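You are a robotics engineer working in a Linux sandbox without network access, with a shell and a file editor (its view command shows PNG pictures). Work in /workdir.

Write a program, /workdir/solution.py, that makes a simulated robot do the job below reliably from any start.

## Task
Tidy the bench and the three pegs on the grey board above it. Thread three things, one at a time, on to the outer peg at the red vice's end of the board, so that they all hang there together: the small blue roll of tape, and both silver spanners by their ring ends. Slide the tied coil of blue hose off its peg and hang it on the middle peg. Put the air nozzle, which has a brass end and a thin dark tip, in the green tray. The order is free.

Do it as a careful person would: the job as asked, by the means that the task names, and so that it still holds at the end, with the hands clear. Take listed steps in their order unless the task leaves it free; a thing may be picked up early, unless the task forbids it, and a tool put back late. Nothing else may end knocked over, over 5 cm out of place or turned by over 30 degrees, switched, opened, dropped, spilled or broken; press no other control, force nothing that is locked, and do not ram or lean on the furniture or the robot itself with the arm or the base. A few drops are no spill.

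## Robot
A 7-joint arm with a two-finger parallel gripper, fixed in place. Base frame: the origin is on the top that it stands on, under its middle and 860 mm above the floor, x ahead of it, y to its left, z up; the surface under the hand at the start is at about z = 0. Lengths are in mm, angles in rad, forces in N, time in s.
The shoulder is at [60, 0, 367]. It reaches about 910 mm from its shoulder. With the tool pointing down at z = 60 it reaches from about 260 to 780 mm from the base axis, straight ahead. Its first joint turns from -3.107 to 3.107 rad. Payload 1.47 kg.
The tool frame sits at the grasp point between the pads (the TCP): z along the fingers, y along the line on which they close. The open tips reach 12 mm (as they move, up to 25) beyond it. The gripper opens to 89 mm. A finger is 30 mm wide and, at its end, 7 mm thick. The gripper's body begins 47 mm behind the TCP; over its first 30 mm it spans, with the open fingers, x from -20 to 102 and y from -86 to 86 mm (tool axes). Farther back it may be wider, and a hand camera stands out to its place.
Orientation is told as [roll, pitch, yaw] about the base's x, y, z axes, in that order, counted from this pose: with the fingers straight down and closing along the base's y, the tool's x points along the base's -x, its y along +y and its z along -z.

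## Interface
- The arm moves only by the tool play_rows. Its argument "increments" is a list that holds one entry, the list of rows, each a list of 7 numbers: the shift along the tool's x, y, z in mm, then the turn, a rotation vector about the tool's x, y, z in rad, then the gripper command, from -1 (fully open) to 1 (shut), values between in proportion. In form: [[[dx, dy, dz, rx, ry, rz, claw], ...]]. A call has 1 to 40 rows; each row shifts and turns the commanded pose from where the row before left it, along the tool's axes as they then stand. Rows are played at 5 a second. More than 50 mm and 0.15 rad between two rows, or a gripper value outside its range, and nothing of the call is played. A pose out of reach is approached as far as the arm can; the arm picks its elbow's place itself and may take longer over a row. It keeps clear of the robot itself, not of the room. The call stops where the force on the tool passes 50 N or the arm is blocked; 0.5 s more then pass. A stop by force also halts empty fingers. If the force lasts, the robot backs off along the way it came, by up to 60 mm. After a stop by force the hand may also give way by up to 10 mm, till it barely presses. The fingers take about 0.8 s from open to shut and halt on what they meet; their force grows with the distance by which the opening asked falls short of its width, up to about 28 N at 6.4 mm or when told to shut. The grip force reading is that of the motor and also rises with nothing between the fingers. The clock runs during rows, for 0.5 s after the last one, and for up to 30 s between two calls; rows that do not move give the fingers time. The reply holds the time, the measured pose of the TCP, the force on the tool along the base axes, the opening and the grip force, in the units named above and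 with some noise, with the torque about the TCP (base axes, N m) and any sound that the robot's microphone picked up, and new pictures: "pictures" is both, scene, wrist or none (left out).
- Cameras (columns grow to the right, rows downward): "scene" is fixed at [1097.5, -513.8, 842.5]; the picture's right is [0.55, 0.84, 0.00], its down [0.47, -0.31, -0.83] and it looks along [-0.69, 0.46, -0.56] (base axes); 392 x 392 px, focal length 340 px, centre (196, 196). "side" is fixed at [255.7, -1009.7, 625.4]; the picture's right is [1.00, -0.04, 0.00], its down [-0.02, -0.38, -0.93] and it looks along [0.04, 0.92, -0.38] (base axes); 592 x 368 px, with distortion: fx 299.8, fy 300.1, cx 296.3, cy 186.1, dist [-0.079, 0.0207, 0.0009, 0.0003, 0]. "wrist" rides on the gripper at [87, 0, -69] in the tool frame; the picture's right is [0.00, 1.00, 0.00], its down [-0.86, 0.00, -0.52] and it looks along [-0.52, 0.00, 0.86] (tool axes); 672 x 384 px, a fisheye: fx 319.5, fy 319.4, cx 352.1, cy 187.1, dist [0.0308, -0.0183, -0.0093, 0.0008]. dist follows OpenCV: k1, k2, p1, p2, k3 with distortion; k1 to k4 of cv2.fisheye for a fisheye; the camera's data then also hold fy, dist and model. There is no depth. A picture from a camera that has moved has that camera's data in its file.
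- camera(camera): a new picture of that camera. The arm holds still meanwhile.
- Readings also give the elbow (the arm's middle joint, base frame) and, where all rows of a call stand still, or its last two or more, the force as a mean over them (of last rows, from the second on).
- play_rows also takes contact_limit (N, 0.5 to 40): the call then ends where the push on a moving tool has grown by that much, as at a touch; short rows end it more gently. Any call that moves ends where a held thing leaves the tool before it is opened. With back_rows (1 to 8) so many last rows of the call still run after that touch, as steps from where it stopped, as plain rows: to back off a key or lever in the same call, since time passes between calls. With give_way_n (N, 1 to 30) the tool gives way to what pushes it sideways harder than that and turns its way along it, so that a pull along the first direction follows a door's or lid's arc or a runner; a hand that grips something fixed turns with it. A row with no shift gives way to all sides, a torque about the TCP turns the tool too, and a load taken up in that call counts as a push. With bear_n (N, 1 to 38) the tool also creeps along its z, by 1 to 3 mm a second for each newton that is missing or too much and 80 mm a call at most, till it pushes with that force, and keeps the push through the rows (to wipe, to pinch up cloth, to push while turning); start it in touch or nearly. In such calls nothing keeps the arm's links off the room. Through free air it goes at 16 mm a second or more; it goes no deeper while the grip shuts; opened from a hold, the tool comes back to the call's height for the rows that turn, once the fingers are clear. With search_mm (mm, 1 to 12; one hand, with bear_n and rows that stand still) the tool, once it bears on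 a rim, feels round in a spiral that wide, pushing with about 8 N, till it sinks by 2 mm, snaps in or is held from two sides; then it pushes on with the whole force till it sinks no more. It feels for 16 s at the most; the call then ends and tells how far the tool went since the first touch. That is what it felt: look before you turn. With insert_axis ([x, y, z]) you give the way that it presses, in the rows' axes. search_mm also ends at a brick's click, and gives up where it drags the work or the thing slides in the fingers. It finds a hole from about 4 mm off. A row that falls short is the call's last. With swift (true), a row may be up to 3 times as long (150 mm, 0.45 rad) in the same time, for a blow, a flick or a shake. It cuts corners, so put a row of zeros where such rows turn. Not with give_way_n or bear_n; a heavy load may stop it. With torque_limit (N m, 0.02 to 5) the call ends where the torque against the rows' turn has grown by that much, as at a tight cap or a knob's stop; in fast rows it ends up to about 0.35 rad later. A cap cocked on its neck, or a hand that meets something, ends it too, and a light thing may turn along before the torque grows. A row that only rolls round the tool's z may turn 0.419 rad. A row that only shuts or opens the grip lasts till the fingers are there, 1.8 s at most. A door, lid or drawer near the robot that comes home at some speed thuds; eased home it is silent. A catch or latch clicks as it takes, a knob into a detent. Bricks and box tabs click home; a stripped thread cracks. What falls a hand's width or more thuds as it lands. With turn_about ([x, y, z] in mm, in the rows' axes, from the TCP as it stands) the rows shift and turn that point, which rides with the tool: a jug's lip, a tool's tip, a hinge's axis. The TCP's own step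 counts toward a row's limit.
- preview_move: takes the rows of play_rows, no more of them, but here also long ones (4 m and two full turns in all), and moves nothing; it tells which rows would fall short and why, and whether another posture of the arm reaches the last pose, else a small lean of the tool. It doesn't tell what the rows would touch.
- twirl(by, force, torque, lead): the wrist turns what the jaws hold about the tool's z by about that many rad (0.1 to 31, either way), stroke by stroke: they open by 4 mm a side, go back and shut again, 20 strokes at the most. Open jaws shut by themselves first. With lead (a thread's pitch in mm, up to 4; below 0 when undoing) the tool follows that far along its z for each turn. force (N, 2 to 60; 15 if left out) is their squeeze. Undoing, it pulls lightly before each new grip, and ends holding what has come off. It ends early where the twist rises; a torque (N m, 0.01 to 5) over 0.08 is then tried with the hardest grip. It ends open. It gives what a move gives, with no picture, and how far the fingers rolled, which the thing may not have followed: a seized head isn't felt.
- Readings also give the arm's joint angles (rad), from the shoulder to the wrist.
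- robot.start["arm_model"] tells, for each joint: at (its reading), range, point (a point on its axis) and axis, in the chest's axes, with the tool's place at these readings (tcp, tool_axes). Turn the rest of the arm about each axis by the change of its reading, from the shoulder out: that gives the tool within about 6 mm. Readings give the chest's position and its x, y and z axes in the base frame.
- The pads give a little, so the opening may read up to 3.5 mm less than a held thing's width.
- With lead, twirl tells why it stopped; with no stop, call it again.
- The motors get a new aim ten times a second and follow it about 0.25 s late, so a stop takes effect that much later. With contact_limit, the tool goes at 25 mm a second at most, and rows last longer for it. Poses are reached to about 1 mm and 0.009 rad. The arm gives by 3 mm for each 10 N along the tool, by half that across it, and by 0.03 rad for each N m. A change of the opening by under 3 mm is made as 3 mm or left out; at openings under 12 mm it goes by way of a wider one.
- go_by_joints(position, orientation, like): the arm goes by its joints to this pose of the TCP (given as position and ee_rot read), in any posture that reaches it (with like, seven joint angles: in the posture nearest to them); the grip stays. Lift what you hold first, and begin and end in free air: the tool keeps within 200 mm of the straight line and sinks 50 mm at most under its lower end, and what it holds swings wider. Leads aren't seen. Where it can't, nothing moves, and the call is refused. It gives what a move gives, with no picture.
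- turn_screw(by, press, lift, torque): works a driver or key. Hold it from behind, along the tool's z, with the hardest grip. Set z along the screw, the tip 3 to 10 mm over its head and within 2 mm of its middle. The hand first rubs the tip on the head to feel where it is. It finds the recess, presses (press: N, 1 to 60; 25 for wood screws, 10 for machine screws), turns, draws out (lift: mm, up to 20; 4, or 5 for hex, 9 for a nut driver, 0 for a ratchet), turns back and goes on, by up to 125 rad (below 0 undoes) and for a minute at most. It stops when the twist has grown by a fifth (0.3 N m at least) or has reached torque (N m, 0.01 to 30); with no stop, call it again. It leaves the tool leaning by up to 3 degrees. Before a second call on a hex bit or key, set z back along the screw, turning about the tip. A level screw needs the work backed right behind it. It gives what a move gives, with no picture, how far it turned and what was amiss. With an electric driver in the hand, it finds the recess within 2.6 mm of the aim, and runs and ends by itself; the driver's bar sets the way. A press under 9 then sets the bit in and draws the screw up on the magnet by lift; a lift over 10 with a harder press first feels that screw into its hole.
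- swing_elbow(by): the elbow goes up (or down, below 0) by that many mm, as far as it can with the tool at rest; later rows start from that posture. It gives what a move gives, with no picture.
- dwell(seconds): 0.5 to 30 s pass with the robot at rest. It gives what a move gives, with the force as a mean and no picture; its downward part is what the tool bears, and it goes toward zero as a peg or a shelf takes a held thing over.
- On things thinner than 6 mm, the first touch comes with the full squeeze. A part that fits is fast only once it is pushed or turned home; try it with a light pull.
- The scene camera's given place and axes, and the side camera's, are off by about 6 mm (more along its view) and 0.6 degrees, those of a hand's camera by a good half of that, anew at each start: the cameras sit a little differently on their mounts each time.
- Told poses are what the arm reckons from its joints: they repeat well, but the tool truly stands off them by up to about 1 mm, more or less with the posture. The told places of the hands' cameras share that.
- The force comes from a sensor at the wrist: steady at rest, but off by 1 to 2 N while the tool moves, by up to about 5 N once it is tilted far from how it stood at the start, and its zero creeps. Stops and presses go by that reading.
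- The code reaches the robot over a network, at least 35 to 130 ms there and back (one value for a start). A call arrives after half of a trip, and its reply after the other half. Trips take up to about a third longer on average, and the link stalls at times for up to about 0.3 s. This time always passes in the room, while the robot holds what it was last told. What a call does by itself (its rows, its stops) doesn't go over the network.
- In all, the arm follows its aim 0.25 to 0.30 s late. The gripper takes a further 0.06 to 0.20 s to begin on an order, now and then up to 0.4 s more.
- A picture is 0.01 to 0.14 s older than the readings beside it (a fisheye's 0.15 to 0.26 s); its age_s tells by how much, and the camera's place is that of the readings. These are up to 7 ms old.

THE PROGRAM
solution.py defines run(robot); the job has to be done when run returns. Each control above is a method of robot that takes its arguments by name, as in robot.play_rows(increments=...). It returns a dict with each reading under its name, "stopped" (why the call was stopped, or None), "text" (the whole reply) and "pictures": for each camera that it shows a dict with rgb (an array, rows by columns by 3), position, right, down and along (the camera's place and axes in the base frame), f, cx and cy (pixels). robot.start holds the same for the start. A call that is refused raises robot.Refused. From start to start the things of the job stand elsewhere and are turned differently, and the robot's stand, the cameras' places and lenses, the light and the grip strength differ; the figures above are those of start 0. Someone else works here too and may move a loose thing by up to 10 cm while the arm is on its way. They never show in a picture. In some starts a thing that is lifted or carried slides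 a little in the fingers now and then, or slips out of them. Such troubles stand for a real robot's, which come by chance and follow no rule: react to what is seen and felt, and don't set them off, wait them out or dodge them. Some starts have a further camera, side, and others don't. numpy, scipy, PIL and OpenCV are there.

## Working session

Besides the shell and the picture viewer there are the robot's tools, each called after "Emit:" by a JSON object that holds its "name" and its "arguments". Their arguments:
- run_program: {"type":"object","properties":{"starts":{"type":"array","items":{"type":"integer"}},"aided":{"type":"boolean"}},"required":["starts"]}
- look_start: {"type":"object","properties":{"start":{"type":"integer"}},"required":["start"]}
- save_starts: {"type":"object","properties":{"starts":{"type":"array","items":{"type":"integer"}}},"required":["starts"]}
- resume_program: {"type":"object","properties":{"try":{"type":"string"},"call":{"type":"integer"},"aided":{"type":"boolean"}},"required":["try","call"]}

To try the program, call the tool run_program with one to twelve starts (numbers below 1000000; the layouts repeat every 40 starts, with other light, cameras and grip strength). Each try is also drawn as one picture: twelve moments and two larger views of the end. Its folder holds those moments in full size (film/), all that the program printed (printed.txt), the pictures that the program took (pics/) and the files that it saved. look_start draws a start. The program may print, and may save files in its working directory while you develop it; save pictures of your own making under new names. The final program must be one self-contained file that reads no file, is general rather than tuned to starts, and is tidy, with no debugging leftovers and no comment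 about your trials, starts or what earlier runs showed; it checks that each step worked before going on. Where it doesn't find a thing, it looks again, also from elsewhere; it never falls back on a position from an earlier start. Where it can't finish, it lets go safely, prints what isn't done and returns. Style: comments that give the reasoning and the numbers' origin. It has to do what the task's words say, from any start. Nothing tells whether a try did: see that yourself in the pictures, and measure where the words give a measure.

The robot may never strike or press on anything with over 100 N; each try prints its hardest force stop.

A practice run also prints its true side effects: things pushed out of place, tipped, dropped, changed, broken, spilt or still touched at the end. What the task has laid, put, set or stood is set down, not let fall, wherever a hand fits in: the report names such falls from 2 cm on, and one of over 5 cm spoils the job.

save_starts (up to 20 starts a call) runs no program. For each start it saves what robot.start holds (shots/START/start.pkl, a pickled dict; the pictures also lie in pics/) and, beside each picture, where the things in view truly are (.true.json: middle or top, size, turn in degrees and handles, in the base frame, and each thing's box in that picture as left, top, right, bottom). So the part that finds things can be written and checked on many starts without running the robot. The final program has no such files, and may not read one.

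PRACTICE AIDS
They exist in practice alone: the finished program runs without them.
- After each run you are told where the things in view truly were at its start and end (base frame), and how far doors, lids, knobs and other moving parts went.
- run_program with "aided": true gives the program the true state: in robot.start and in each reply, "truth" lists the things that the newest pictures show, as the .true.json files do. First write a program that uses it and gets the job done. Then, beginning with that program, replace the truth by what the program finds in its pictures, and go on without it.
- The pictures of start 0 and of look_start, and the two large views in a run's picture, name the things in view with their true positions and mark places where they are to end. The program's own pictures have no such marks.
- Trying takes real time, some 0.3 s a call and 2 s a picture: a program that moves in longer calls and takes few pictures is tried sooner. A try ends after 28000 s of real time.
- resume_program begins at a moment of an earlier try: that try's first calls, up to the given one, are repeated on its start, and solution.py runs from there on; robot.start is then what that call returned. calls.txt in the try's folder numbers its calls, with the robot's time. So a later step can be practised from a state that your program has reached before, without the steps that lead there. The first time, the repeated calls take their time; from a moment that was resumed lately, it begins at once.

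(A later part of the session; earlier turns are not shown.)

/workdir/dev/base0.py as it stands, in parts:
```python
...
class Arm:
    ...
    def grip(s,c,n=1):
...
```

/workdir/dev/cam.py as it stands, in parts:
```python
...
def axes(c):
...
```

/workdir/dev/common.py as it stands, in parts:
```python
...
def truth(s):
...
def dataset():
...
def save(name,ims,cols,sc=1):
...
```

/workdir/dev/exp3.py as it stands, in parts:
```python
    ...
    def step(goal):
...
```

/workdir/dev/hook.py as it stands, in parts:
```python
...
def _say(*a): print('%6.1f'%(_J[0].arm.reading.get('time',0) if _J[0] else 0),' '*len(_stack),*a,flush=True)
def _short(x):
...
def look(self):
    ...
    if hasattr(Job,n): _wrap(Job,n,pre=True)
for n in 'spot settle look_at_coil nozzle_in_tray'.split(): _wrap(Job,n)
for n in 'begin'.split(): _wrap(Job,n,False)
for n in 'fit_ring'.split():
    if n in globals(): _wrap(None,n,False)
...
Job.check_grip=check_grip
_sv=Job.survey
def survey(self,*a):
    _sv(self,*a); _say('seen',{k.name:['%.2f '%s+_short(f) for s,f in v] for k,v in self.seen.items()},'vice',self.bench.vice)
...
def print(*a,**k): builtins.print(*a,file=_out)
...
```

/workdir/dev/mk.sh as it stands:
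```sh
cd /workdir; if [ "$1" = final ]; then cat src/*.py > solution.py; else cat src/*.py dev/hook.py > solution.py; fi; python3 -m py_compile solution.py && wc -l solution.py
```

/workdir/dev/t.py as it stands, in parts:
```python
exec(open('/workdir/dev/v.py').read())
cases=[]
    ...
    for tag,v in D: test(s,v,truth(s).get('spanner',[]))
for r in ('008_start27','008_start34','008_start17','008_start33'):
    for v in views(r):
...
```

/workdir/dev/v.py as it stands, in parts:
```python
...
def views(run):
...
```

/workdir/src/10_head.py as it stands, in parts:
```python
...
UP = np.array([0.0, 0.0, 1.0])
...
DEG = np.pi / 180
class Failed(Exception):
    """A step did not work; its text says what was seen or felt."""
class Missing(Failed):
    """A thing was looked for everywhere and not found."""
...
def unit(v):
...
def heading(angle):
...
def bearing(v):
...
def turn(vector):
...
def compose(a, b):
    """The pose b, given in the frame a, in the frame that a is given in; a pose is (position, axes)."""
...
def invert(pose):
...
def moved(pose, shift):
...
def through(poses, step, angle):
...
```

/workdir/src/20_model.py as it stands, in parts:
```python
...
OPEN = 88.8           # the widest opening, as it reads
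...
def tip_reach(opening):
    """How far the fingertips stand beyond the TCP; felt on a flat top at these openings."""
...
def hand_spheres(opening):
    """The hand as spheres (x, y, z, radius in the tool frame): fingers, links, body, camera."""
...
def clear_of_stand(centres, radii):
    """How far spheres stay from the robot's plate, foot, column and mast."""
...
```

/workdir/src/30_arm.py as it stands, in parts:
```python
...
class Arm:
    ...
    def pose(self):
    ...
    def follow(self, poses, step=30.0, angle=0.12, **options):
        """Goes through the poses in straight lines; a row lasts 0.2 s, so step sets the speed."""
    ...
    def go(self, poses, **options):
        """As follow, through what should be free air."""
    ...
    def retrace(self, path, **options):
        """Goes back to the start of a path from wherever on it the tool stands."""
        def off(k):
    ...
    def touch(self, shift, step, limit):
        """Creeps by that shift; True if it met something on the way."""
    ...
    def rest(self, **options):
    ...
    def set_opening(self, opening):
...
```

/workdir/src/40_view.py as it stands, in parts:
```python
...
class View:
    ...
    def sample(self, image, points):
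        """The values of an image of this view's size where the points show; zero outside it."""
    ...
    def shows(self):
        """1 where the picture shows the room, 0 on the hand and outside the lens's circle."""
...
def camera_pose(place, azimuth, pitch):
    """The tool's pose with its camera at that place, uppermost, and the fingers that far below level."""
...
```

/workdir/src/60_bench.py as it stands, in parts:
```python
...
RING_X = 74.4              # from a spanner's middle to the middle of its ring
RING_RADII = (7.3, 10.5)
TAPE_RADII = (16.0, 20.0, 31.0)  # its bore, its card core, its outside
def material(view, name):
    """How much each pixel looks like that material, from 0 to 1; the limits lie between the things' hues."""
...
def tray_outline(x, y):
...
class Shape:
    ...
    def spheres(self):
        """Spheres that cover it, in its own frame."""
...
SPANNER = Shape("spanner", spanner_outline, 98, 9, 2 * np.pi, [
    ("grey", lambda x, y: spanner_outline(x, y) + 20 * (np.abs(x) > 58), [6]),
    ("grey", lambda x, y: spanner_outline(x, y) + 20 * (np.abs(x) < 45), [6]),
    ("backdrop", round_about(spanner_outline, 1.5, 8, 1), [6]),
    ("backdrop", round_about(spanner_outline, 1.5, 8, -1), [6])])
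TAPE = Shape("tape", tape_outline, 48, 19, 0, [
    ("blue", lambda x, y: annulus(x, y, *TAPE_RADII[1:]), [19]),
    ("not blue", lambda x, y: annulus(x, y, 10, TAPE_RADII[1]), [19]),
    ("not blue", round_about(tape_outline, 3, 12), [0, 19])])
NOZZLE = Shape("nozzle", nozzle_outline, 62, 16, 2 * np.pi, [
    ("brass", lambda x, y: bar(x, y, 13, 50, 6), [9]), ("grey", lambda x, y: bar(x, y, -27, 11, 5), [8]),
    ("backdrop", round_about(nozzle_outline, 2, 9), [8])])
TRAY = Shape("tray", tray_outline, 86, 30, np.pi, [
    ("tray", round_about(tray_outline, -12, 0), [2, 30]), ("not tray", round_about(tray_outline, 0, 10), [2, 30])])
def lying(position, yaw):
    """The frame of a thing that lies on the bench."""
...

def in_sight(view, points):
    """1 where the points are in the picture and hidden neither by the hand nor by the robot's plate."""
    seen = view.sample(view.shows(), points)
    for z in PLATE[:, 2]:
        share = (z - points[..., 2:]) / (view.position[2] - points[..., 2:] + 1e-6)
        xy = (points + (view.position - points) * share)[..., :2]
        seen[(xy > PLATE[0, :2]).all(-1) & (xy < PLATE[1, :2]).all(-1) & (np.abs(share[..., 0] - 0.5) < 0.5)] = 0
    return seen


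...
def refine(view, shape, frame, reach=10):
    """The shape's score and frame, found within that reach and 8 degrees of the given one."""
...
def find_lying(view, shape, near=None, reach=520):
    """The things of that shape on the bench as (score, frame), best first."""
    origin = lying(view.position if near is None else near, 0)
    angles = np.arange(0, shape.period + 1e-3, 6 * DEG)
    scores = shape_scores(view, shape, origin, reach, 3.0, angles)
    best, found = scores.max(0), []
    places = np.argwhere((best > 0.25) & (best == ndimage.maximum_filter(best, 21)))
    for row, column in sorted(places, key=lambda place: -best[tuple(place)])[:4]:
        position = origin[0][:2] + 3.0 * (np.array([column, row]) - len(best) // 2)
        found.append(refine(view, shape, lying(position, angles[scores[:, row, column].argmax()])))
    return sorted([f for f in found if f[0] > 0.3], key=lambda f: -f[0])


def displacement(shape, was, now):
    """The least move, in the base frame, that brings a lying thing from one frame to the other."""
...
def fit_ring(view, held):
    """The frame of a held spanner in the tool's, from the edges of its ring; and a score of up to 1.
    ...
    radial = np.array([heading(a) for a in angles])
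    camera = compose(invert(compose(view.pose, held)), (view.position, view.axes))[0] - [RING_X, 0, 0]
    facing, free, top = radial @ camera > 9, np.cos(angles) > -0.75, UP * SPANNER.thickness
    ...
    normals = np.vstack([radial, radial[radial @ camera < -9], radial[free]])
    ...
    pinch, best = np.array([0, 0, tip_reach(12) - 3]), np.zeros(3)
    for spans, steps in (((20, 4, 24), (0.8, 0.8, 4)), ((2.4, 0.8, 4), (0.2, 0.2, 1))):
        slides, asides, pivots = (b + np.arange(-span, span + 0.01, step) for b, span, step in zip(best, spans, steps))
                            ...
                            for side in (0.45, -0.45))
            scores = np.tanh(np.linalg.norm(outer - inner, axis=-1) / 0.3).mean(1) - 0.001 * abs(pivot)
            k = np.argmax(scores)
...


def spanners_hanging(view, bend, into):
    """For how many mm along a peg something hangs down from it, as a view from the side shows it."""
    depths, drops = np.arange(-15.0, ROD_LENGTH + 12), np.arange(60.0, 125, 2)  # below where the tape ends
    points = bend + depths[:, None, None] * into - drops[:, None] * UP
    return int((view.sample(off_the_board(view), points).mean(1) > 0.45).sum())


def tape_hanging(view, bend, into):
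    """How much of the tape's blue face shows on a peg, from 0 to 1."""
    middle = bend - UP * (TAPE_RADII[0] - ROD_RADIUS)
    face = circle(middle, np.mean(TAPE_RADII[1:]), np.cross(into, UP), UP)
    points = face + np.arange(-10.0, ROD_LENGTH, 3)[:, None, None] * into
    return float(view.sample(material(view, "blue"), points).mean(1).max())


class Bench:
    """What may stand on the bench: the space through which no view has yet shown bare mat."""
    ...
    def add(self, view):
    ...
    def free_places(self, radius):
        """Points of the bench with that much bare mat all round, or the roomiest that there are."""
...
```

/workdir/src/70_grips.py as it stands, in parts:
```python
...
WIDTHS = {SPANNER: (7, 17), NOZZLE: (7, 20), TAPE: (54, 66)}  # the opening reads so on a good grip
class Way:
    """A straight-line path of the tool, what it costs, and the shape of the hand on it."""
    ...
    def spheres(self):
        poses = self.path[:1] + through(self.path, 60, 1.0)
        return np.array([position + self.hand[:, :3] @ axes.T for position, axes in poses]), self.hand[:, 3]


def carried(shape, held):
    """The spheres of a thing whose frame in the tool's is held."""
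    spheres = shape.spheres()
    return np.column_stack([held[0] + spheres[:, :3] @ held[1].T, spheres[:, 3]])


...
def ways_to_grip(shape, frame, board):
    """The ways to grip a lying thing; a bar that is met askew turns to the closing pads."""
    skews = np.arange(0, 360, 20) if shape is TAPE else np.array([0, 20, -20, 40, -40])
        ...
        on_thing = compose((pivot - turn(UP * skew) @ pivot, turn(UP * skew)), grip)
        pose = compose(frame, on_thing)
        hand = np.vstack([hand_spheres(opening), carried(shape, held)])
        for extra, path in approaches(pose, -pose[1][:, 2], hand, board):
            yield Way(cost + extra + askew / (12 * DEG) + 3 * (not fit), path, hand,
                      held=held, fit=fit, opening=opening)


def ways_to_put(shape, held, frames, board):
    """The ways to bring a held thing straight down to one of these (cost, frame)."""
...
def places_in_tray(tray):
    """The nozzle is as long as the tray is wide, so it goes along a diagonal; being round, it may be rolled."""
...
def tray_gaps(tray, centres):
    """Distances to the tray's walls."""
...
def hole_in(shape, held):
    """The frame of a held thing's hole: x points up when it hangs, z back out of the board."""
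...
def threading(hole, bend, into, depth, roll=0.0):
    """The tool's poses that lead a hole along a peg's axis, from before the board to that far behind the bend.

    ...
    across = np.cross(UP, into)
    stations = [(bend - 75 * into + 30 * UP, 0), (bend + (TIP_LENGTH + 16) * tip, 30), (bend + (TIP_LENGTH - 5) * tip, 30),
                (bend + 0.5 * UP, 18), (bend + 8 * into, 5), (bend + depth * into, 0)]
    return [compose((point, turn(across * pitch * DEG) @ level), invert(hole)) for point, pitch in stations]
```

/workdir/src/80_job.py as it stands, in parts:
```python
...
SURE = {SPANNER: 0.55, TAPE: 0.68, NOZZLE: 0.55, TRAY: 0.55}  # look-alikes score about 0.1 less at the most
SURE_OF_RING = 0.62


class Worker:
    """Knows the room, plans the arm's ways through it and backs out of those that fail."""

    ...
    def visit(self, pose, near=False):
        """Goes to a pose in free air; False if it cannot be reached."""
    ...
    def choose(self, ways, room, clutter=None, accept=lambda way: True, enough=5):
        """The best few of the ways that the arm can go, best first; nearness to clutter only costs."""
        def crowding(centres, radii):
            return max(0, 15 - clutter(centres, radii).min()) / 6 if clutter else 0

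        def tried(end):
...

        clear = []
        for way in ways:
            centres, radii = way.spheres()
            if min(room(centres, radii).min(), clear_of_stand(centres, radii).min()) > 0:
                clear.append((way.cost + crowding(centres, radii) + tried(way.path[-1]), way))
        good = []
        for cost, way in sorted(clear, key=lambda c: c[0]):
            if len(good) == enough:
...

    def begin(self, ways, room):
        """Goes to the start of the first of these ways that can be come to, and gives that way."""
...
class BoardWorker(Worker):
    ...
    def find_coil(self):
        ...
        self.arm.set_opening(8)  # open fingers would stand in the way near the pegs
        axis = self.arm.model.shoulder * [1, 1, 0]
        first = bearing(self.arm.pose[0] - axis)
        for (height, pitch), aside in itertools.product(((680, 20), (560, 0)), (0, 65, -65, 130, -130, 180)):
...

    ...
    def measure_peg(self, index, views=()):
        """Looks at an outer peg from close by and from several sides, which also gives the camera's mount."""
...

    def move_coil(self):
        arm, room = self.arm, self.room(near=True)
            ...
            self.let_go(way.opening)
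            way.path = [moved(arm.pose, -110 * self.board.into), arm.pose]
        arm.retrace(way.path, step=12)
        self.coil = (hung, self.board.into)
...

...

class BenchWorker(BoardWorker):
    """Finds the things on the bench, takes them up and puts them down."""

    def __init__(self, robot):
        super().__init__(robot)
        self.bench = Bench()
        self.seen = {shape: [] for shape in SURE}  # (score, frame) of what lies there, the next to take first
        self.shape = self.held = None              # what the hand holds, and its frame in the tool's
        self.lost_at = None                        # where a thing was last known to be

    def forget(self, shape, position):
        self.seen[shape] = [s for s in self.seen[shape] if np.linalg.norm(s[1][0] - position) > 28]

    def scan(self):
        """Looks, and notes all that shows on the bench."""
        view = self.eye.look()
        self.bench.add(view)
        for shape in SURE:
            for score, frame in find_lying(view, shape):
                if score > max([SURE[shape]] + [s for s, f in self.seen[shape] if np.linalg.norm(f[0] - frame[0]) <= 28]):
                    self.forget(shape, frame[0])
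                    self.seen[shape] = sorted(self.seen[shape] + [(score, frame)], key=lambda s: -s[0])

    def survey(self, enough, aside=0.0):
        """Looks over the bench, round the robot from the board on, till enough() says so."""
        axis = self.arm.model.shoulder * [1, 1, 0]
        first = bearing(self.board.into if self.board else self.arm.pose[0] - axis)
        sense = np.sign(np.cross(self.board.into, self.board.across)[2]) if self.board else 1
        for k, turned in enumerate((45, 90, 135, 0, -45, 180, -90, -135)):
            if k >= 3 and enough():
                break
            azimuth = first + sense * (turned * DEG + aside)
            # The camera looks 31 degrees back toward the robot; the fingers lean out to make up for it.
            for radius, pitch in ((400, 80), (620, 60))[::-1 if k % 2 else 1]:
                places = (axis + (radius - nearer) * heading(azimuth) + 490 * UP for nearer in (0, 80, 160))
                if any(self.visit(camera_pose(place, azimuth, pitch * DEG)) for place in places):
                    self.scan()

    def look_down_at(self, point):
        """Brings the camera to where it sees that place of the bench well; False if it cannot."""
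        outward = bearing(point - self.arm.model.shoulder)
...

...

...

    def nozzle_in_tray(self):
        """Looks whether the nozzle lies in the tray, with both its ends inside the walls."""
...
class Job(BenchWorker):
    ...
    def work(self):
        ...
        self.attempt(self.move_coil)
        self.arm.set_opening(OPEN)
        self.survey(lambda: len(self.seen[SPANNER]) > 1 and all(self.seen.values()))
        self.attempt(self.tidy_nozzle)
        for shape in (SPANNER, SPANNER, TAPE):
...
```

```bash
cd /workdir; python3 - <<'E'
def sub(p,pairs):
    s=open(p).read()
    for a,b in pairs:
        assert s.count(a)==1,(p,a,s.count(a))
        s=s.replace(a,b)
    open(p,'w').write(s)
def cut(p,a,b,new):
    s=open(p).read(); i=s.index(a); j=s.index(b,i) if b else len(s)
    open(p,'w').write(s[:i]+new+s[j:])
B='src/60_bench.py'
sub(B,[('''        found.append(refine(view, shape, lying(position, angles[scores[:, row, column].argmax()])))
''','''        angle = angles[scores[:, row, column].argmax()]
        fits = [refine(view, shape, lying(position, angle + half)) for half in (0, np.pi)[:1 + (shape is SPANNER)]]
        # A bright ring swells in the picture and may pass for the open end, unless that is in sight as well.
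        found.append(max(fits, key=lambda f: f[0] + 0.09 * in_sight(view, placed(f[1], [[RING_X, 0, 6]]))[0]))
'''),
('''def in_sight(view, points):''','''def placed(frame, points):
    return frame[0] + np.asarray(points) @ frame[1].T


def in_sight(view, points):'''),
("((20, 4, 24), (0.8, 0.8, 4))","((16, 4, 12), (0.8, 0.8, 4))"),("- 0.001 * abs(pivot)","- 0.003 * abs(pivot)"),
])
cut(B,'def spanners_hanging','def tape_hanging','''def spanners_hanging(view, bend, into):
    """How many spanners hang on a peg, in a view from some 40 degrees aside.

    They mirror the room, so only their sharp upright edges tell: those of one span up to 14 mm, of two 19 or more.
    """
    middle = bend + into * ROD_LENGTH / 2
    steps, drops = np.arange(-42.0, 42, 0.5), np.arange(58.0, 112, 1.5)  # below where the tape ends
    points = middle + steps[:, None] * unit(np.cross(middle - view.position, UP)) - drops[:, None, None] * UP
    image = ndimage.uniform_filter1d(view.sample(cv2.GaussianBlur(np.log(view.rgb + 12), (0, 0), 0.7), points), 5, 0)
    shown = view.sample(view.shows(), points)[:, 3:]
    sharp = (np.linalg.norm(image[:, 3:] - image[:, :-3], axis=-1) * shown).sum(0) > 0.14 * np.maximum(shown.sum(0), 12)
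    return 0 if not sharp.any() else 1 if np.ptp(steps[3:][sharp]) < 16.5 else 2


''')
sub(B,[('''    """How much of the tape's blue face shows on a peg, from 0 to 1."""''','''    """1 if the tape's blue face shows on a peg, else 0."""'''),
('''    return float(view.sample(material(view, "blue"), points).mean(1).max())''','''    return int(view.sample(material(view, "blue"), points).mean(1).max() > 0.7)''')])
G='src/70_grips.py'
sub(G,[('''    return np.column_stack([held[0] + spheres[:, :3] @ held[1].T, spheres[:, 3]])''','''    return np.column_stack([placed(held, spheres[:, :3]), spheres[:, 3]])'''),
('''        return np.array([position + self.hand[:, :3] @ axes.T for position, axes in poses]), self.hand[:, 3]''','''        return np.array([placed(pose, self.hand[:, :3]) for pose in poses]), self.hand[:, 3]'''),
('''    """The ways to grip a lying thing; a bar that is met askew turns to the closing pads."""''','''    """The ways to grip a lying thing.

    A bar that is met askew turns to the closing pads, but not a thin one that only their corners reach.
    """'''),
('''        pose = compose(frame, on_thing)
''','''        pose = compose(frame, on_thing)
        fit &= not (shape is SPANNER and askew and -grip[1][2, 2] < np.cos(20 * DEG))
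'''),
('''    stations = [(bend - 75 * into + 30 * UP, 0), (bend + (TIP_LENGTH + 16) * tip, 30), (bend + (TIP_LENGTH - 5) * tip, 30),
                (bend + 0.5 * UP, 18), (bend + 8 * into, 5), (bend + depth * into, 0)]''','''    # From the first station the camera sees the hole against the plain board above the peg.
    stations = [(bend - 75 * into + 80 * UP, 0), (bend + (TIP_LENGTH + 16) * tip, 30),
                (bend + (TIP_LENGTH - 5) * tip, 30), (bend + 0.5 * UP, 18), (bend + 8 * into, 5),
                (bend + depth * into, 0)]'''),
])
J='src/80_job.py'
sub(J,[('''            if min(room(centres, radii).min(), clear_of_stand(centres, radii).min()) > 0:
                clear.append((way.cost + crowding(centres, radii) + tried(way.path[-1]), way))''','''            if min(room(centres, radii).min(), clear_of_stand(centres, radii).min()) > 0:
                # The load is counted by itself, or a neighbour that it lies against would hide all else.
                crowded = crowding(centres[:, :bare], radii[:bare]) + crowding(centres[:, bare:], radii[bare:])
                clear.append((way.cost + crowded + tried(way.path[-1]), way))'''),
('''        clear = []
''','''        clear, bare = [], len(hand_spheres(OPEN))
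'''),
('''            return max(0, 15 - clutter(centres, radii).min()) / 6 if clutter else 0''','''            return (15 - clutter(centres, radii).min(initial=15)) / 5 if clutter else 0'''),
])
cut(J,'class BenchWorker',None,'''class BenchWorker(BoardWorker):
    """Finds the things on the bench, takes them up and puts them down."""

    def __init__(self, robot):
        super().__init__(robot)
        self.bench = Bench()
        self.seen = {shape: [] for shape in SURE}  # (score, frame) of what lies there, the next to take first
        self.shape = self.held = None              # what the hand holds, and its frame in the tool's
        self.lost_at = {}                          # where each kind of thing was last known to be
        self.nozzle_laid = False                   # whether the hand has set it down in the tray

    def forget(self, shape, position):
        self.seen[shape] = [s for s in self.seen[shape] if np.linalg.norm(s[1][0] - position) > 28]

    def scan(self):
        """Looks, notes all that shows on the bench, and forgets what has left bare mat in its place."""
        view = self.eye.look()
        self.bench.add(view)
        bare = material(view, "bare") * view.shows()
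        for shape in SURE:
            self.seen[shape] = [(score, frame) for score, frame in self.seen[shape]
                                if view.sample(bare, placed(frame, shape.spheres()[:, :3])).mean() < 0.85]
            for score, frame in find_lying(view, shape):
                rivals = [s for s, f in self.seen[shape] if np.linalg.norm(f[0] - frame[0]) <= 28]
                if score > max([SURE[shape]] + rivals):
                    self.forget(shape, frame[0])
                    self.seen[shape] = sorted(self.seen[shape] + [(score, frame)], key=lambda s: -s[0])

    def survey(self, enough, aside=0.0):
        """Looks over the bench, round the robot from the board on, till enough() says so."""
        axis = self.arm.model.shoulder * [1, 1, 0]
        first = bearing(self.board.into if self.board else self.arm.pose[0] - axis)
        sense = np.sign(np.cross(self.board.into, self.board.across)[2]) if self.board else 1
        for k, turned in enumerate((45, 90, 135, 0, -45, 180, -90, -135)):
            if k >= 3 and enough():
                break
            azimuth = first + sense * (turned * DEG + aside)
            # The camera looks 31 degrees back toward the robot; the fingers lean out to make up for it.
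            for radius, pitch in ((400, 80), (620, 60))[::-1 if k % 2 else 1]:
                places = (axis + (radius - nearer) * heading(azimuth) + 490 * UP for nearer in (0, 80, 160))
                if any(self.visit(camera_pose(place, azimuth, pitch * DEG)) for place in places):
                    self.scan()

    def look_round(self, point, enough):
        """Looks down at a place of the bench, from up to three sides, till enough() says so."""
        outward, looks = bearing(point - self.arm.model.shoulder), 0
        for back, aside in ((0, 0), (150, 0), (100, 170), (100, -170), (250, 100), (250, -100), (330, 0), (-150, 0)):
            place = point * [1, 1, 0] + turn(UP * outward) @ [-back, aside, 420]
            pitch = 70 * DEG - np.arctan2(back, 420)
            if any(self.visit(camera_pose(place, outward + yaw * DEG, pitch)) for yaw in (0, 50, -50)):
                self.scan()
                looks += 1
                if enough() or looks == 3:
                    break

    def locate(self, shape):
        """The frame of a thing of that shape; if none is known, it is looked for."""
        if not self.seen[shape] and shape in self.lost_at:
            self.look_round(self.lost_at[shape], lambda: self.seen[shape])
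        for aside in (0, 22 * DEG):
            if not self.seen[shape]:
                self.survey(lambda: self.seen[shape], aside)
        if not self.seen[shape]:
            raise Missing(f"no {shape.name} is to be seen on the bench")
        return self.seen[shape][0][1]

    def spot(self, view, shape, frame):
        """Finds a thing again, which may have been moved by 10 cm; notes and gives its frame now, or None."""
        self.bench.add(view)
        self.forget(shape, frame[0])
        self.lost_at[shape] = frame[0]
        found = [f for f in find_lying(view, shape, frame[0], 130) if f[0] > SURE[shape]]
        if not found:
            return None
        score, frame = min(found, key=lambda f: np.linalg.norm(f[1][0] - frame[0]))
        self.forget(shape, frame[0])
        self.seen[shape].insert(0, (score, frame))
        return frame

    def clutter(self, without=None):
        """The gaps of spheres to what stands on the bench; of the tray, only its walls count."""
        trays = [frame for _, frame in self.seen[TRAY]]
        gaps = self.bench.clutter([(shape, frame, 0 if frame is without or shape is TRAY else shape.thickness)
                                   for shape, seen in self.seen.items() for _, frame in seen])
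        return lambda centres, radii: np.minimum.reduce(
            [gaps(centres, radii)] + [tray_gaps(tray, centres) - radii for tray in trays])

    def aim(self, view, way, shape, frame, allowed):
        """Corrects a way to where its thing lies now; gives that frame, or None if it is far off."""
        now = self.spot(view, shape, frame)
        if now is None:
            return None
        change = displacement(shape, frame, now)
        if np.linalg.norm(now[0] - frame[0]) > allowed or abs(bearing(change[1][:, 0])) > 8 * DEG:
            return None
        way.path[1:] = [compose(change, pose) for pose in way.path[1:]]
        return now

    def come_to(self, shape, plan):
        """Goes down to just above a thing on the way that plan(its frame) begins, and gives that way.

        Someone may move the thing meanwhile, so it is looked at from the top of the way, unless the hand
        hides it there, and again from close by.
        """
        for _ in range(6):
            frame = self.locate(shape)
            way = plan(frame)
            view = self.eye.look()
            if in_sight(view, placed(frame, shape.spheres()[:, :3])).mean() > 0.6:
                frame = self.aim(view, way, shape, frame, 6)
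            if frame:
                if not self.shape:
                    self.arm.set_opening(way.opening)
                self.arm.go(way.path[1:2], step=10, contact_limit=5)
                if self.aim(self.eye.look(), way, shape, frame, 9):
                    return way
                self.arm.go(way.path[:1], step=15)
                if not self.seen[shape]:
                    self.blocked.append(way.path[-1])
        raise Failed(f"the {shape.name} was never where it had been seen")

    def settle(self, path, sink=0.0):
        """Follows a path down till it touches, which is expected sink below its end; gives how much higher it was."""
        arm = self.arm
        if not (arm.follow(path[:-1] + [moved(path[-1], (9 - sink) * UP)], step=6, contact_limit=4)
                or arm.touch(-18 * UP, 1.5, 2.5)):
            raise Failed("nothing was felt where the bench should be")
        return arm.pose[0][2] - path[-1][0][2] + sink

    def holds(self):
        return bool(self.shape) and WIDTHS[self.shape][0] < self.arm.opening < WIDTHS[self.shape][1]

    def let_go(self, opening):
        super().let_go(opening)
        self.shape = self.held = None

    def check_grip(self):
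        """Looks how the held thing sits in the fingers now; True if the picture showed it."""
        view = self.eye.look()
        if not self.holds():
            raise Failed(f"the {self.shape.name} has slipped out of the fingers")
        if self.shape is SPANNER:
            score, held = fit_ring(view, self.held)
        else:
            score, frame = refine(view, self.shape, compose(view.pose, self.held), 16)
            held = compose(invert(view.pose), frame)
        sure = score > (SURE_OF_RING if self.shape is SPANNER else SURE[self.shape])
        if sure:
            self.held, self.arm.load = held, carried(self.shape, held)
        return sure

    def awkwardness(self, place):
        """The arm is most at ease about 450 mm from its shoulder."""
        return abs(np.linalg.norm((place - self.arm.model.shoulder)[:2]) - 450) / 100

    def drag(self, way):
        """Draws what the fingers have caught askew some way along the bench, toward open space."""
        start = self.arm.pose[0]
        place = min(self.bench.free_places(110), key=lambda p: np.linalg.norm(p - start) / 100 + self.awkwardness(p))
        self.arm.touch(90 * unit((place - start) * [1, 1, 0]) + UP, 5, 6)
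        way.path = [moved(pose, self.arm.pose[0] - start) for pose in way.path]

    def pick(self, shape, usable):
        """Takes a thing up, if possible in a grip that usable(its frame in the tool's) accepts; True if so."""
        arm, room, verdicts = self.arm, self.room(low=True), {}

        def accept(way):
            key = way.held[0].tobytes() + way.held[1].tobytes()
            if way.fit and key not in verdicts:
                verdicts[key] = usable(way.held)
            return not way.fit or verdicts[key]

        def plan(frame):
            arm.set_opening(OPEN)
            ways = ways_to_grip(shape, frame, self.board)
            return self.begin(self.choose(ways, room, self.clutter(frame), accept), room)

        way = self.come_to(shape, plan)
        # The fingertips move forward as they close; open, they touch the bench that much lower.
        sink = 1 - (tip_reach(np.mean(WIDTHS[shape])) - tip_reach(way.opening)) * way.path[-1][1][2, 2]
        if self.settle(way.path[2:], sink) > 11:  # it may lie on a rag or in the tray
            raise Failed(f"the fingers came down on something beside the {shape.name}")
        arm.follow([moved(arm.pose, max(sink, 1) * UP)])
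        if not WIDTHS[shape][0] < arm.set_opening(0) < WIDTHS[shape][1]:
            if way.askew and WIDTHS[shape][1] <= arm.opening < way.opening - 5:
                self.drag(way)
            raise Failed(f"the fingers have not got the {shape.name} square between them")
        self.seen[shape].pop(0)
        self.shape, self.held, arm.load = shape, way.held, carried(shape, way.held)
        arm.go(way.path[-2:0:-1], step=8, contact_limit=8)
        self.check_grip()
        arm.go(way.path[:1], step=15)
        return way.fit

    def set_down(self, way, leeway):
        """Lowers the held thing and lets it go, unless it meets something more than leeway too early."""
        if self.settle(way.path[2:]) > leeway:
            raise Failed(f"the {self.shape.name} met something before it was down")
        self.seen[self.shape].insert(0, (0.0, way.frame))
        self.let_go(way.opening)
        self.arm.go(way.path[-2::-1], step=15)

    def lay_aside(self):
        """Lays the held thing where there is room to grip it in any way."""
        shape, room = self.shape, self.room(low=True)
        frames = [(self.awkwardness(place), lying(place, yaw * DEG)) for yaw in range(0, 360, 45)
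                  for place in sorted(self.bench.free_places(110), key=self.awkwardness)[:16]]
        way = self.begin(self.choose(ways_to_put(shape, self.held, frames, self.board), room, self.clutter()), room)
        self.arm.go(way.path[1:2], step=10, contact_limit=5)
        self.set_down(way, 35)  # it may have pivoted in the fingers, so that one end hangs low

    def take(self, shape, usable):
        """Takes a thing up in a usable grip, by way of a free place if it lies too awkwardly for one."""
        if not self.pick(shape, usable):
            self.lay_aside()
            if not self.pick(shape, usable):
                raise Failed(f"the {shape.name} cannot be gripped as it has to be")

    def ways_into_tray(self, tray, held, clutter=None, enough=1):
        def room(centres, radii):
            return np.minimum(self.room(low=True)(centres, radii), tray_gaps(tray, centres) - radii)

        ways = ways_to_put(NOZZLE, held, places_in_tray(tray), self.board)
        return self.choose(ways, room, clutter, enough=enough), room

    def nozzle_in_tray(self):
        """Looks whether the nozzle lies in the tray, with both its ends inside the walls."""
        self.seen[NOZZLE] = []
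        self.look_round(self.locate(TRAY)[0], lambda: self.seen[NOZZLE])
        tray = invert(self.locate(TRAY))
        ends = [placed(compose(tray, frame), [[-45, 0, 0], [45, 0, 0]]) for _, frame in self.seen[NOZZLE]]
        return any((tray_outline(end[:, 0], end[:, 1]) < 0).all() for end in ends)

    def tidy_nozzle(self):
        """One that has merely fallen into the tray is taken up and set down properly."""
        if self.nozzle_laid and self.nozzle_in_tray():
            return
        self.nozzle_laid, tray = False, self.locate(TRAY)
        self.take(NOZZLE, lambda held: bool(self.ways_into_tray(tray, held)[0]))
        way = self.come_to(TRAY, lambda tray: self.begin(*self.ways_into_tray(tray, self.held, self.clutter(), 5)))
        self.check_grip()
        way.path[1:] = [compose(compose(pose, way.held), invert(self.held)) for pose in way.path[1:]]
        self.set_down(way, 12)  # on the tray's rim it would touch 27 mm early
        self.nozzle_laid = True
        if not self.nozzle_in_tray():
            raise Failed("the nozzle is not seen in the tray")


class Job(BenchWorker):
    """Threads things on to the peg, and sees the whole job through."""

    def __init__(self, robot):
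        super().__init__(robot)
        self.peg = None                       # the index of the peg at the vice's end
        self.hung = dict.fromkeys(TO_HANG, 0)
        self.counted = True                   # whether the peg has been looked at since the hand was there

    def choose_peg(self):
        if self.bench.vice[1] is None:
            self.survey(lambda: self.bench.vice[1] is not None, 22 * DEG)
        if self.bench.vice[1] is None:
            raise Missing("the red vice is not to be seen")
        peg = 2 if (self.bench.vice[1] - self.board.bends[1]) @ self.board.across > 0 else 0
        if peg == 0:  # the other one was measured when the board was found
            self.measure_peg(peg)
        self.peg = peg

    def ways_to_hang(self, shape, held, depth, enough=1):
        hand, bend = hand_spheres(WIDTHS[shape][1] + 10), self.board.bends[self.peg]
        ways = [Way(abs(roll) / 10, threading(hole_in(shape, held), bend, self.board.into, depth, roll * DEG), hand,
                    roll=roll * DEG, opening=WIDTHS[shape][1] + 14)
                for roll in ((0, 12, -12) if shape is SPANNER else (0, 25, -25, 60, -60))]
        return self.choose(ways, self.room(near=True), enough=enough)

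    def thread(self, depth):
        """Leads the held thing on to the peg and lowers it till it rests there."""
        arm, shape, bend, into = self.arm, self.shape, self.board.bends[self.peg], self.board.into
        way = self.begin(self.ways_to_hang(shape, self.held, depth, 3), self.room(near=True))
        play = (RING_RADII if shape is SPANNER else TAPE_RADII)[0] - ROD_RADIUS
        self.counted = False
        for _ in range(3):
            if not self.check_grip() and shape is SPANNER:
                raise Failed("the spanner's ring is not to be seen in the hand")
            hole = hole_in(shape, self.held)
            way.path[1:] = threading(hole, bend, into, depth, way.roll)[1:]
            arm.go(way.path[1:2], step=10, contact_limit=4)
            arm.follow(way.path[2:], step=2.5, angle=0.05, contact_limit=3)
            # Well past the bend, it may stop at what hangs there. It is round the rod if it cannot
            # sink by more than its play.
            if self.holds() and (compose(arm.pose, hole)[0] - bend) @ into > 10:
                if arm.touch(-(play + 6) * UP, 1.0, 2) and self.holds():
                    return
            if not self.holds():
                self.back_off()
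                raise Failed(f"the {shape.name} has slipped out of the fingers")
            arm.retrace(way.path, step=4, angle=0.06, contact_limit=12)
        raise Failed(f"the {shape.name} does not go on to the peg")

    def look_at_peg(self):
        """Counts what hangs on the peg; a count other than the expected one has to show twice."""
        bend, into, counts = self.board.bends[self.peg], self.board.into, []
        outer = np.sign(np.cross(into, UP) @ (bend - self.board.bends[1]))
        for aside in (42, -42, 34, -34):
            azimuth = bearing(into) + outer * aside * DEG
            if self.visit(camera_pose(bend + 30 * into - 210 * heading(azimuth), azimuth, 0)):
                view = self.eye.look()
                counts.append({SPANNER: spanners_hanging(view, bend, into), TAPE: tape_hanging(view, bend, into)})
                if counts[-1] == self.hung or counts[-1] in counts[:-1]:
                    self.hung = counts[-1]
                    break
        # What lies on the bench does not hang.
        self.hung = {shape: min(n, max(0, TO_HANG[shape] - len(self.seen[shape]))) for shape, n in self.hung.items()}
        self.counted = True

    def hang(self, shape, wanted):
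        """Sees to it that so many things of that shape hang on the peg."""
        if self.peg is None:
            self.choose_peg()
        if not self.counted:
            self.look_at_peg()
        if self.hung[shape] >= wanted:
            return
        # Each thing goes 4 mm before the last; the first stays clear of the peg's flange, and the tape
        # goes no deeper than keeps the peg's tip out of the palm.
        back = ROD_LENGTH - 13 - sum(n * (other.thickness + 4) for other, n in self.hung.items())
        depth = min(back - shape.thickness / 2, 34 if shape is TAPE else ROD_LENGTH)
        self.take(shape, lambda held: bool(self.ways_to_hang(shape, held, depth)))
        self.thread(depth)
        self.let_go(self.way.opening)
        self.hung[shape] += 1
        self.back_off()
        self.arm.retrace(self.way.path, step=10)
        self.look_at_peg()
        if self.hung[shape] < wanted:
            raise Failed(f"the {shape.name} is not seen on the peg")

    def recover(self):
        """After a failed step: backs out into free air, lays down what is held, looks for what has fallen."""
        arm, way = self.arm, self.way
        arm.rest()
        fallen, place = None if self.holds() else self.shape, arm.pose[0]
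        if way and not fallen:
            self.blocked.append(way.path[-1])
        if not self.holds() and arm.claw > 0.99:
            self.let_go(way.opening if way else OPEN)
        if way:
            arm.retrace(way.path, step=8, contact_limit=15)
            self.way = None
        if self.holds():
            self.lay_aside()
        if fallen:
            known, self.lost_at[fallen] = len(self.seen[fallen]), place
            self.look_round(place, lambda: len(self.seen[fallen]) > known)

    def attempt(self, step, *arguments):
        """Tries a step, again after a failure; gives None, or why it could not be done."""
        patience = 18
        while patience > 0:
            try:
                if self.way or self.shape:
                    self.recover()
                step(*arguments)
                self.way = None
                return None
            except Missing as failure:
                return str(failure)
            except (Failed, self.arm.robot.Refused) as failure:
                reason = str(failure)
                patience -= 1 if self.shape and not self.holds() else 3  # a slip is only bad luck
        return reason

    def work(self):
        """Does each step, then goes over them again, as each looks first whether it is done and still holds."""
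        no_board = self.attempt(self.find_board)
        steps = {"the coil on the middle peg": (self.move_coil,), "the nozzle in the tray": (self.tidy_nozzle,),
                 "a spanner on the peg": (self.hang, SPANNER, 1), "both spanners on the peg": (self.hang, SPANNER, 2),
                 "the tape on the peg": (self.hang, TAPE, 1)}
        for _ in range(2):
            undone = {}
            for goal, (step, *arguments) in steps.items():
                if step == self.tidy_nozzle and not any(self.seen.values()):
                    self.attempt(self.survey, lambda: len(self.seen[SPANNER]) > 1 and all(self.seen.values()))
                undone[goal] = step != self.tidy_nozzle and no_board or self.attempt(step, *arguments)
            self.counted = self.peg is None
        self.attempt(lambda: None)  # backs out and lays down, should the last step have failed
        for goal, reason in undone.items():
            if reason:
                print(f"Not done: {goal} ({reason})")


def run(robot):
    Job(robot).work()
''')
sub(J,[('SURE_OF_RING = 0.62\n','SURE_OF_RING = 0.62\nTO_HANG = {SPANNER: 2, TAPE: 1}\n'),
('''    def move_coil(self):''','''    def back_off(self):
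        """Makes the way out a straight one from the board, which leaves what hangs there alone."""
        depth = (self.arm.pose[0] - self.board.bends[1]) @ self.board.into
        self.way.path = [moved(self.arm.pose, -max(depth + 85, 20) * self.board.into), self.arm.pose]

    def move_coil(self):'''),
('''            way.path = [moved(arm.pose, -110 * self.board.into), arm.pose]
''','''            self.back_off()
'''),
('''        axis = self.arm.model.shoulder * [1, 1, 0]
        first = bearing(self.board.into if''','''        self.arm.set_opening(OPEN)
        axis = self.arm.model.shoulder * [1, 1, 0]
        first = bearing(self.board.into if''') if 0 else ('class Worker:','class Worker:'),
('''        view = self.eye.look()
        self.bench.add(view)
        bare =''','''        if not self.shape and self.arm.claw > -1:
            self.arm.set_opening(OPEN)  # which takes the fingers out of the middle of the picture
        view = self.eye.look()
        self.bench.add(view)
        bare ='''),
])
sub(G,[("held=held, fit=fit, opening=opening)","held=held, fit=fit, askew=askew, opening=opening)")])
sub('dev/hook.py',[("for n in 'spot settle look_at_coil nozzle_in_tray'.split()","for n in 'spot settle look_at_coil nozzle_in_tray drag'.split()"),
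("for n in 'fit_ring'.split()","for n in 'fit_ring spanners_hanging tape_hanging'.split()"),
("_sv=Job.survey\n","""_lr=Job.look_round
def look_round(self,*a):
    _lr(self,*a); _say('round',a[0],{k.name:['%.2f '%s+_short(f) for s,f in v] for k,v in self.seen.items()})
Job.look_round=look_round
_sv=Job.survey
""")])
E
sh dev/mk.sh; python3 - <<'E'
exec(open('/workdir/dev/v.py').read())
for r in ('008_start27','008_start34','008_start17','008_start33'):
    print([(spanners_hanging(v,v.d['board'][0][2],v.d['board'][1]),tape_hanging(v,v.d['board'][0][2],v.d['board'][1])) for v in views(r) if v.tag=='hang'],[round(find_lying(v,NOZZLE)[0][0],2) for v in views(r) if v.tag.endswith('nozzle_in_tray')])
E
```

```text
1778 solution.py
[(1, 0), (2, 0), (2, 1)] [0.55]
[(1, 0), (2, 0), (2, 1)] [0.59]
[(1, 0), (1, 1)] []
[(2, 0), (2, 1)] [0.56]
```

```bash
cd /workdir; cat > dev/t.py <<'E'
exec(open('/workdir/dev/v.py').read())
ims=[]
for r in ('008_start27','008_start34','008_start33'):
    v=[v for v in views(r) if v.tag.endswith('nozzle_in_tray')][0]
    s,f=find_lying(v,NOZZLE)[0]
    g=f[0]+9*UP+np.arange(-80,80,.5)[:,None]*f[1][:,0]+np.arange(-40,40,.5)[:,None,None]*f[1][:,1]
    ims+=[v.sample(v.rgb,g)*1.4]+[v.sample(material(v,m),g)*255 for m in ('brass','grey','backdrop','tray')]
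save('dev/a.png',ims,5,1)
E
python3 dev/t.py
```

```text
(no output)
```

View /workdir/dev/a.png

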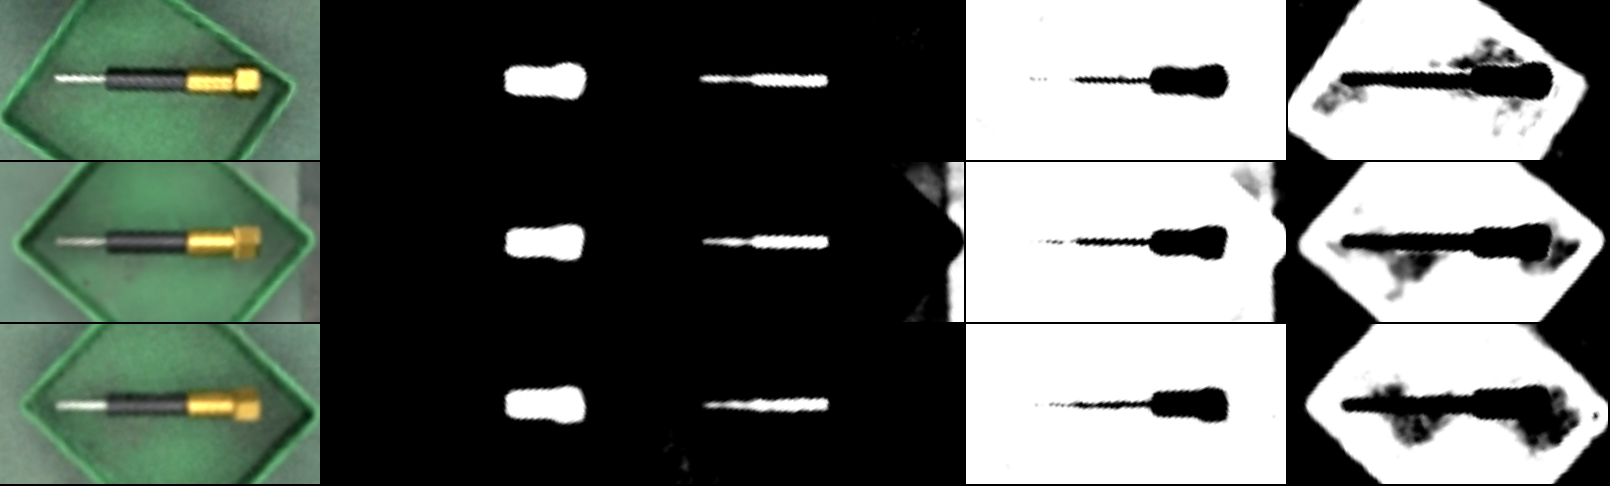

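```bash
cd /workdir; sed -i 's/("brass", lambda x, y: bar(x, y, 13, 50, 6), \[9\]), ("grey", lambda x, y: bar(x, y, -27, 11, 5), \[8\])/("brass", lambda x, y: bar(x, y, 13, 50, 6), [9]), ("grey", lambda x, y: bar(x, y, -27, 11, 3), [8])/' src/60_bench.py; cat > dev/t.py <<'E'
exec(open('/workdir/dev/v.py').read())
T=[];F=[]
for s,D in dataset():
    c=np.array(truth(s)['brass air nozzle'][0]['centre'])
    for tag,v in D[-16::2]:
        for sc,f in find_lying(v,NOZZLE): (T if np.linalg.norm(f[0]-c)<25 else F).append(sc)
print(np.sort(T),np.sort(F)[::-1][:10])
for r in ('008_start27','008_start34','008_start33'):
    print([round(find_lying(v,NOZZLE)[0][0],2) for v in views(r) if v.tag.endswith('nozzle_in_tray')])
E
python3 dev/t.py; sh dev/mk.sh
```

```text
[0.38 0.4  0.43 0.68 0.77 0.81 0.81 0.82 0.82 0.83 0.85 0.87 0.88 0.88 0.9  0.91 0.94 0.95 0.95 0.95 0.96 0.96 0.96 0.97 0.97 0.98] [0.59 0.5  0.5  0.5  0.49 0.49 0.49 0.47 0.46 0.46]
[0.84]
[0.88]
[0.85]
1778 solution.py
```

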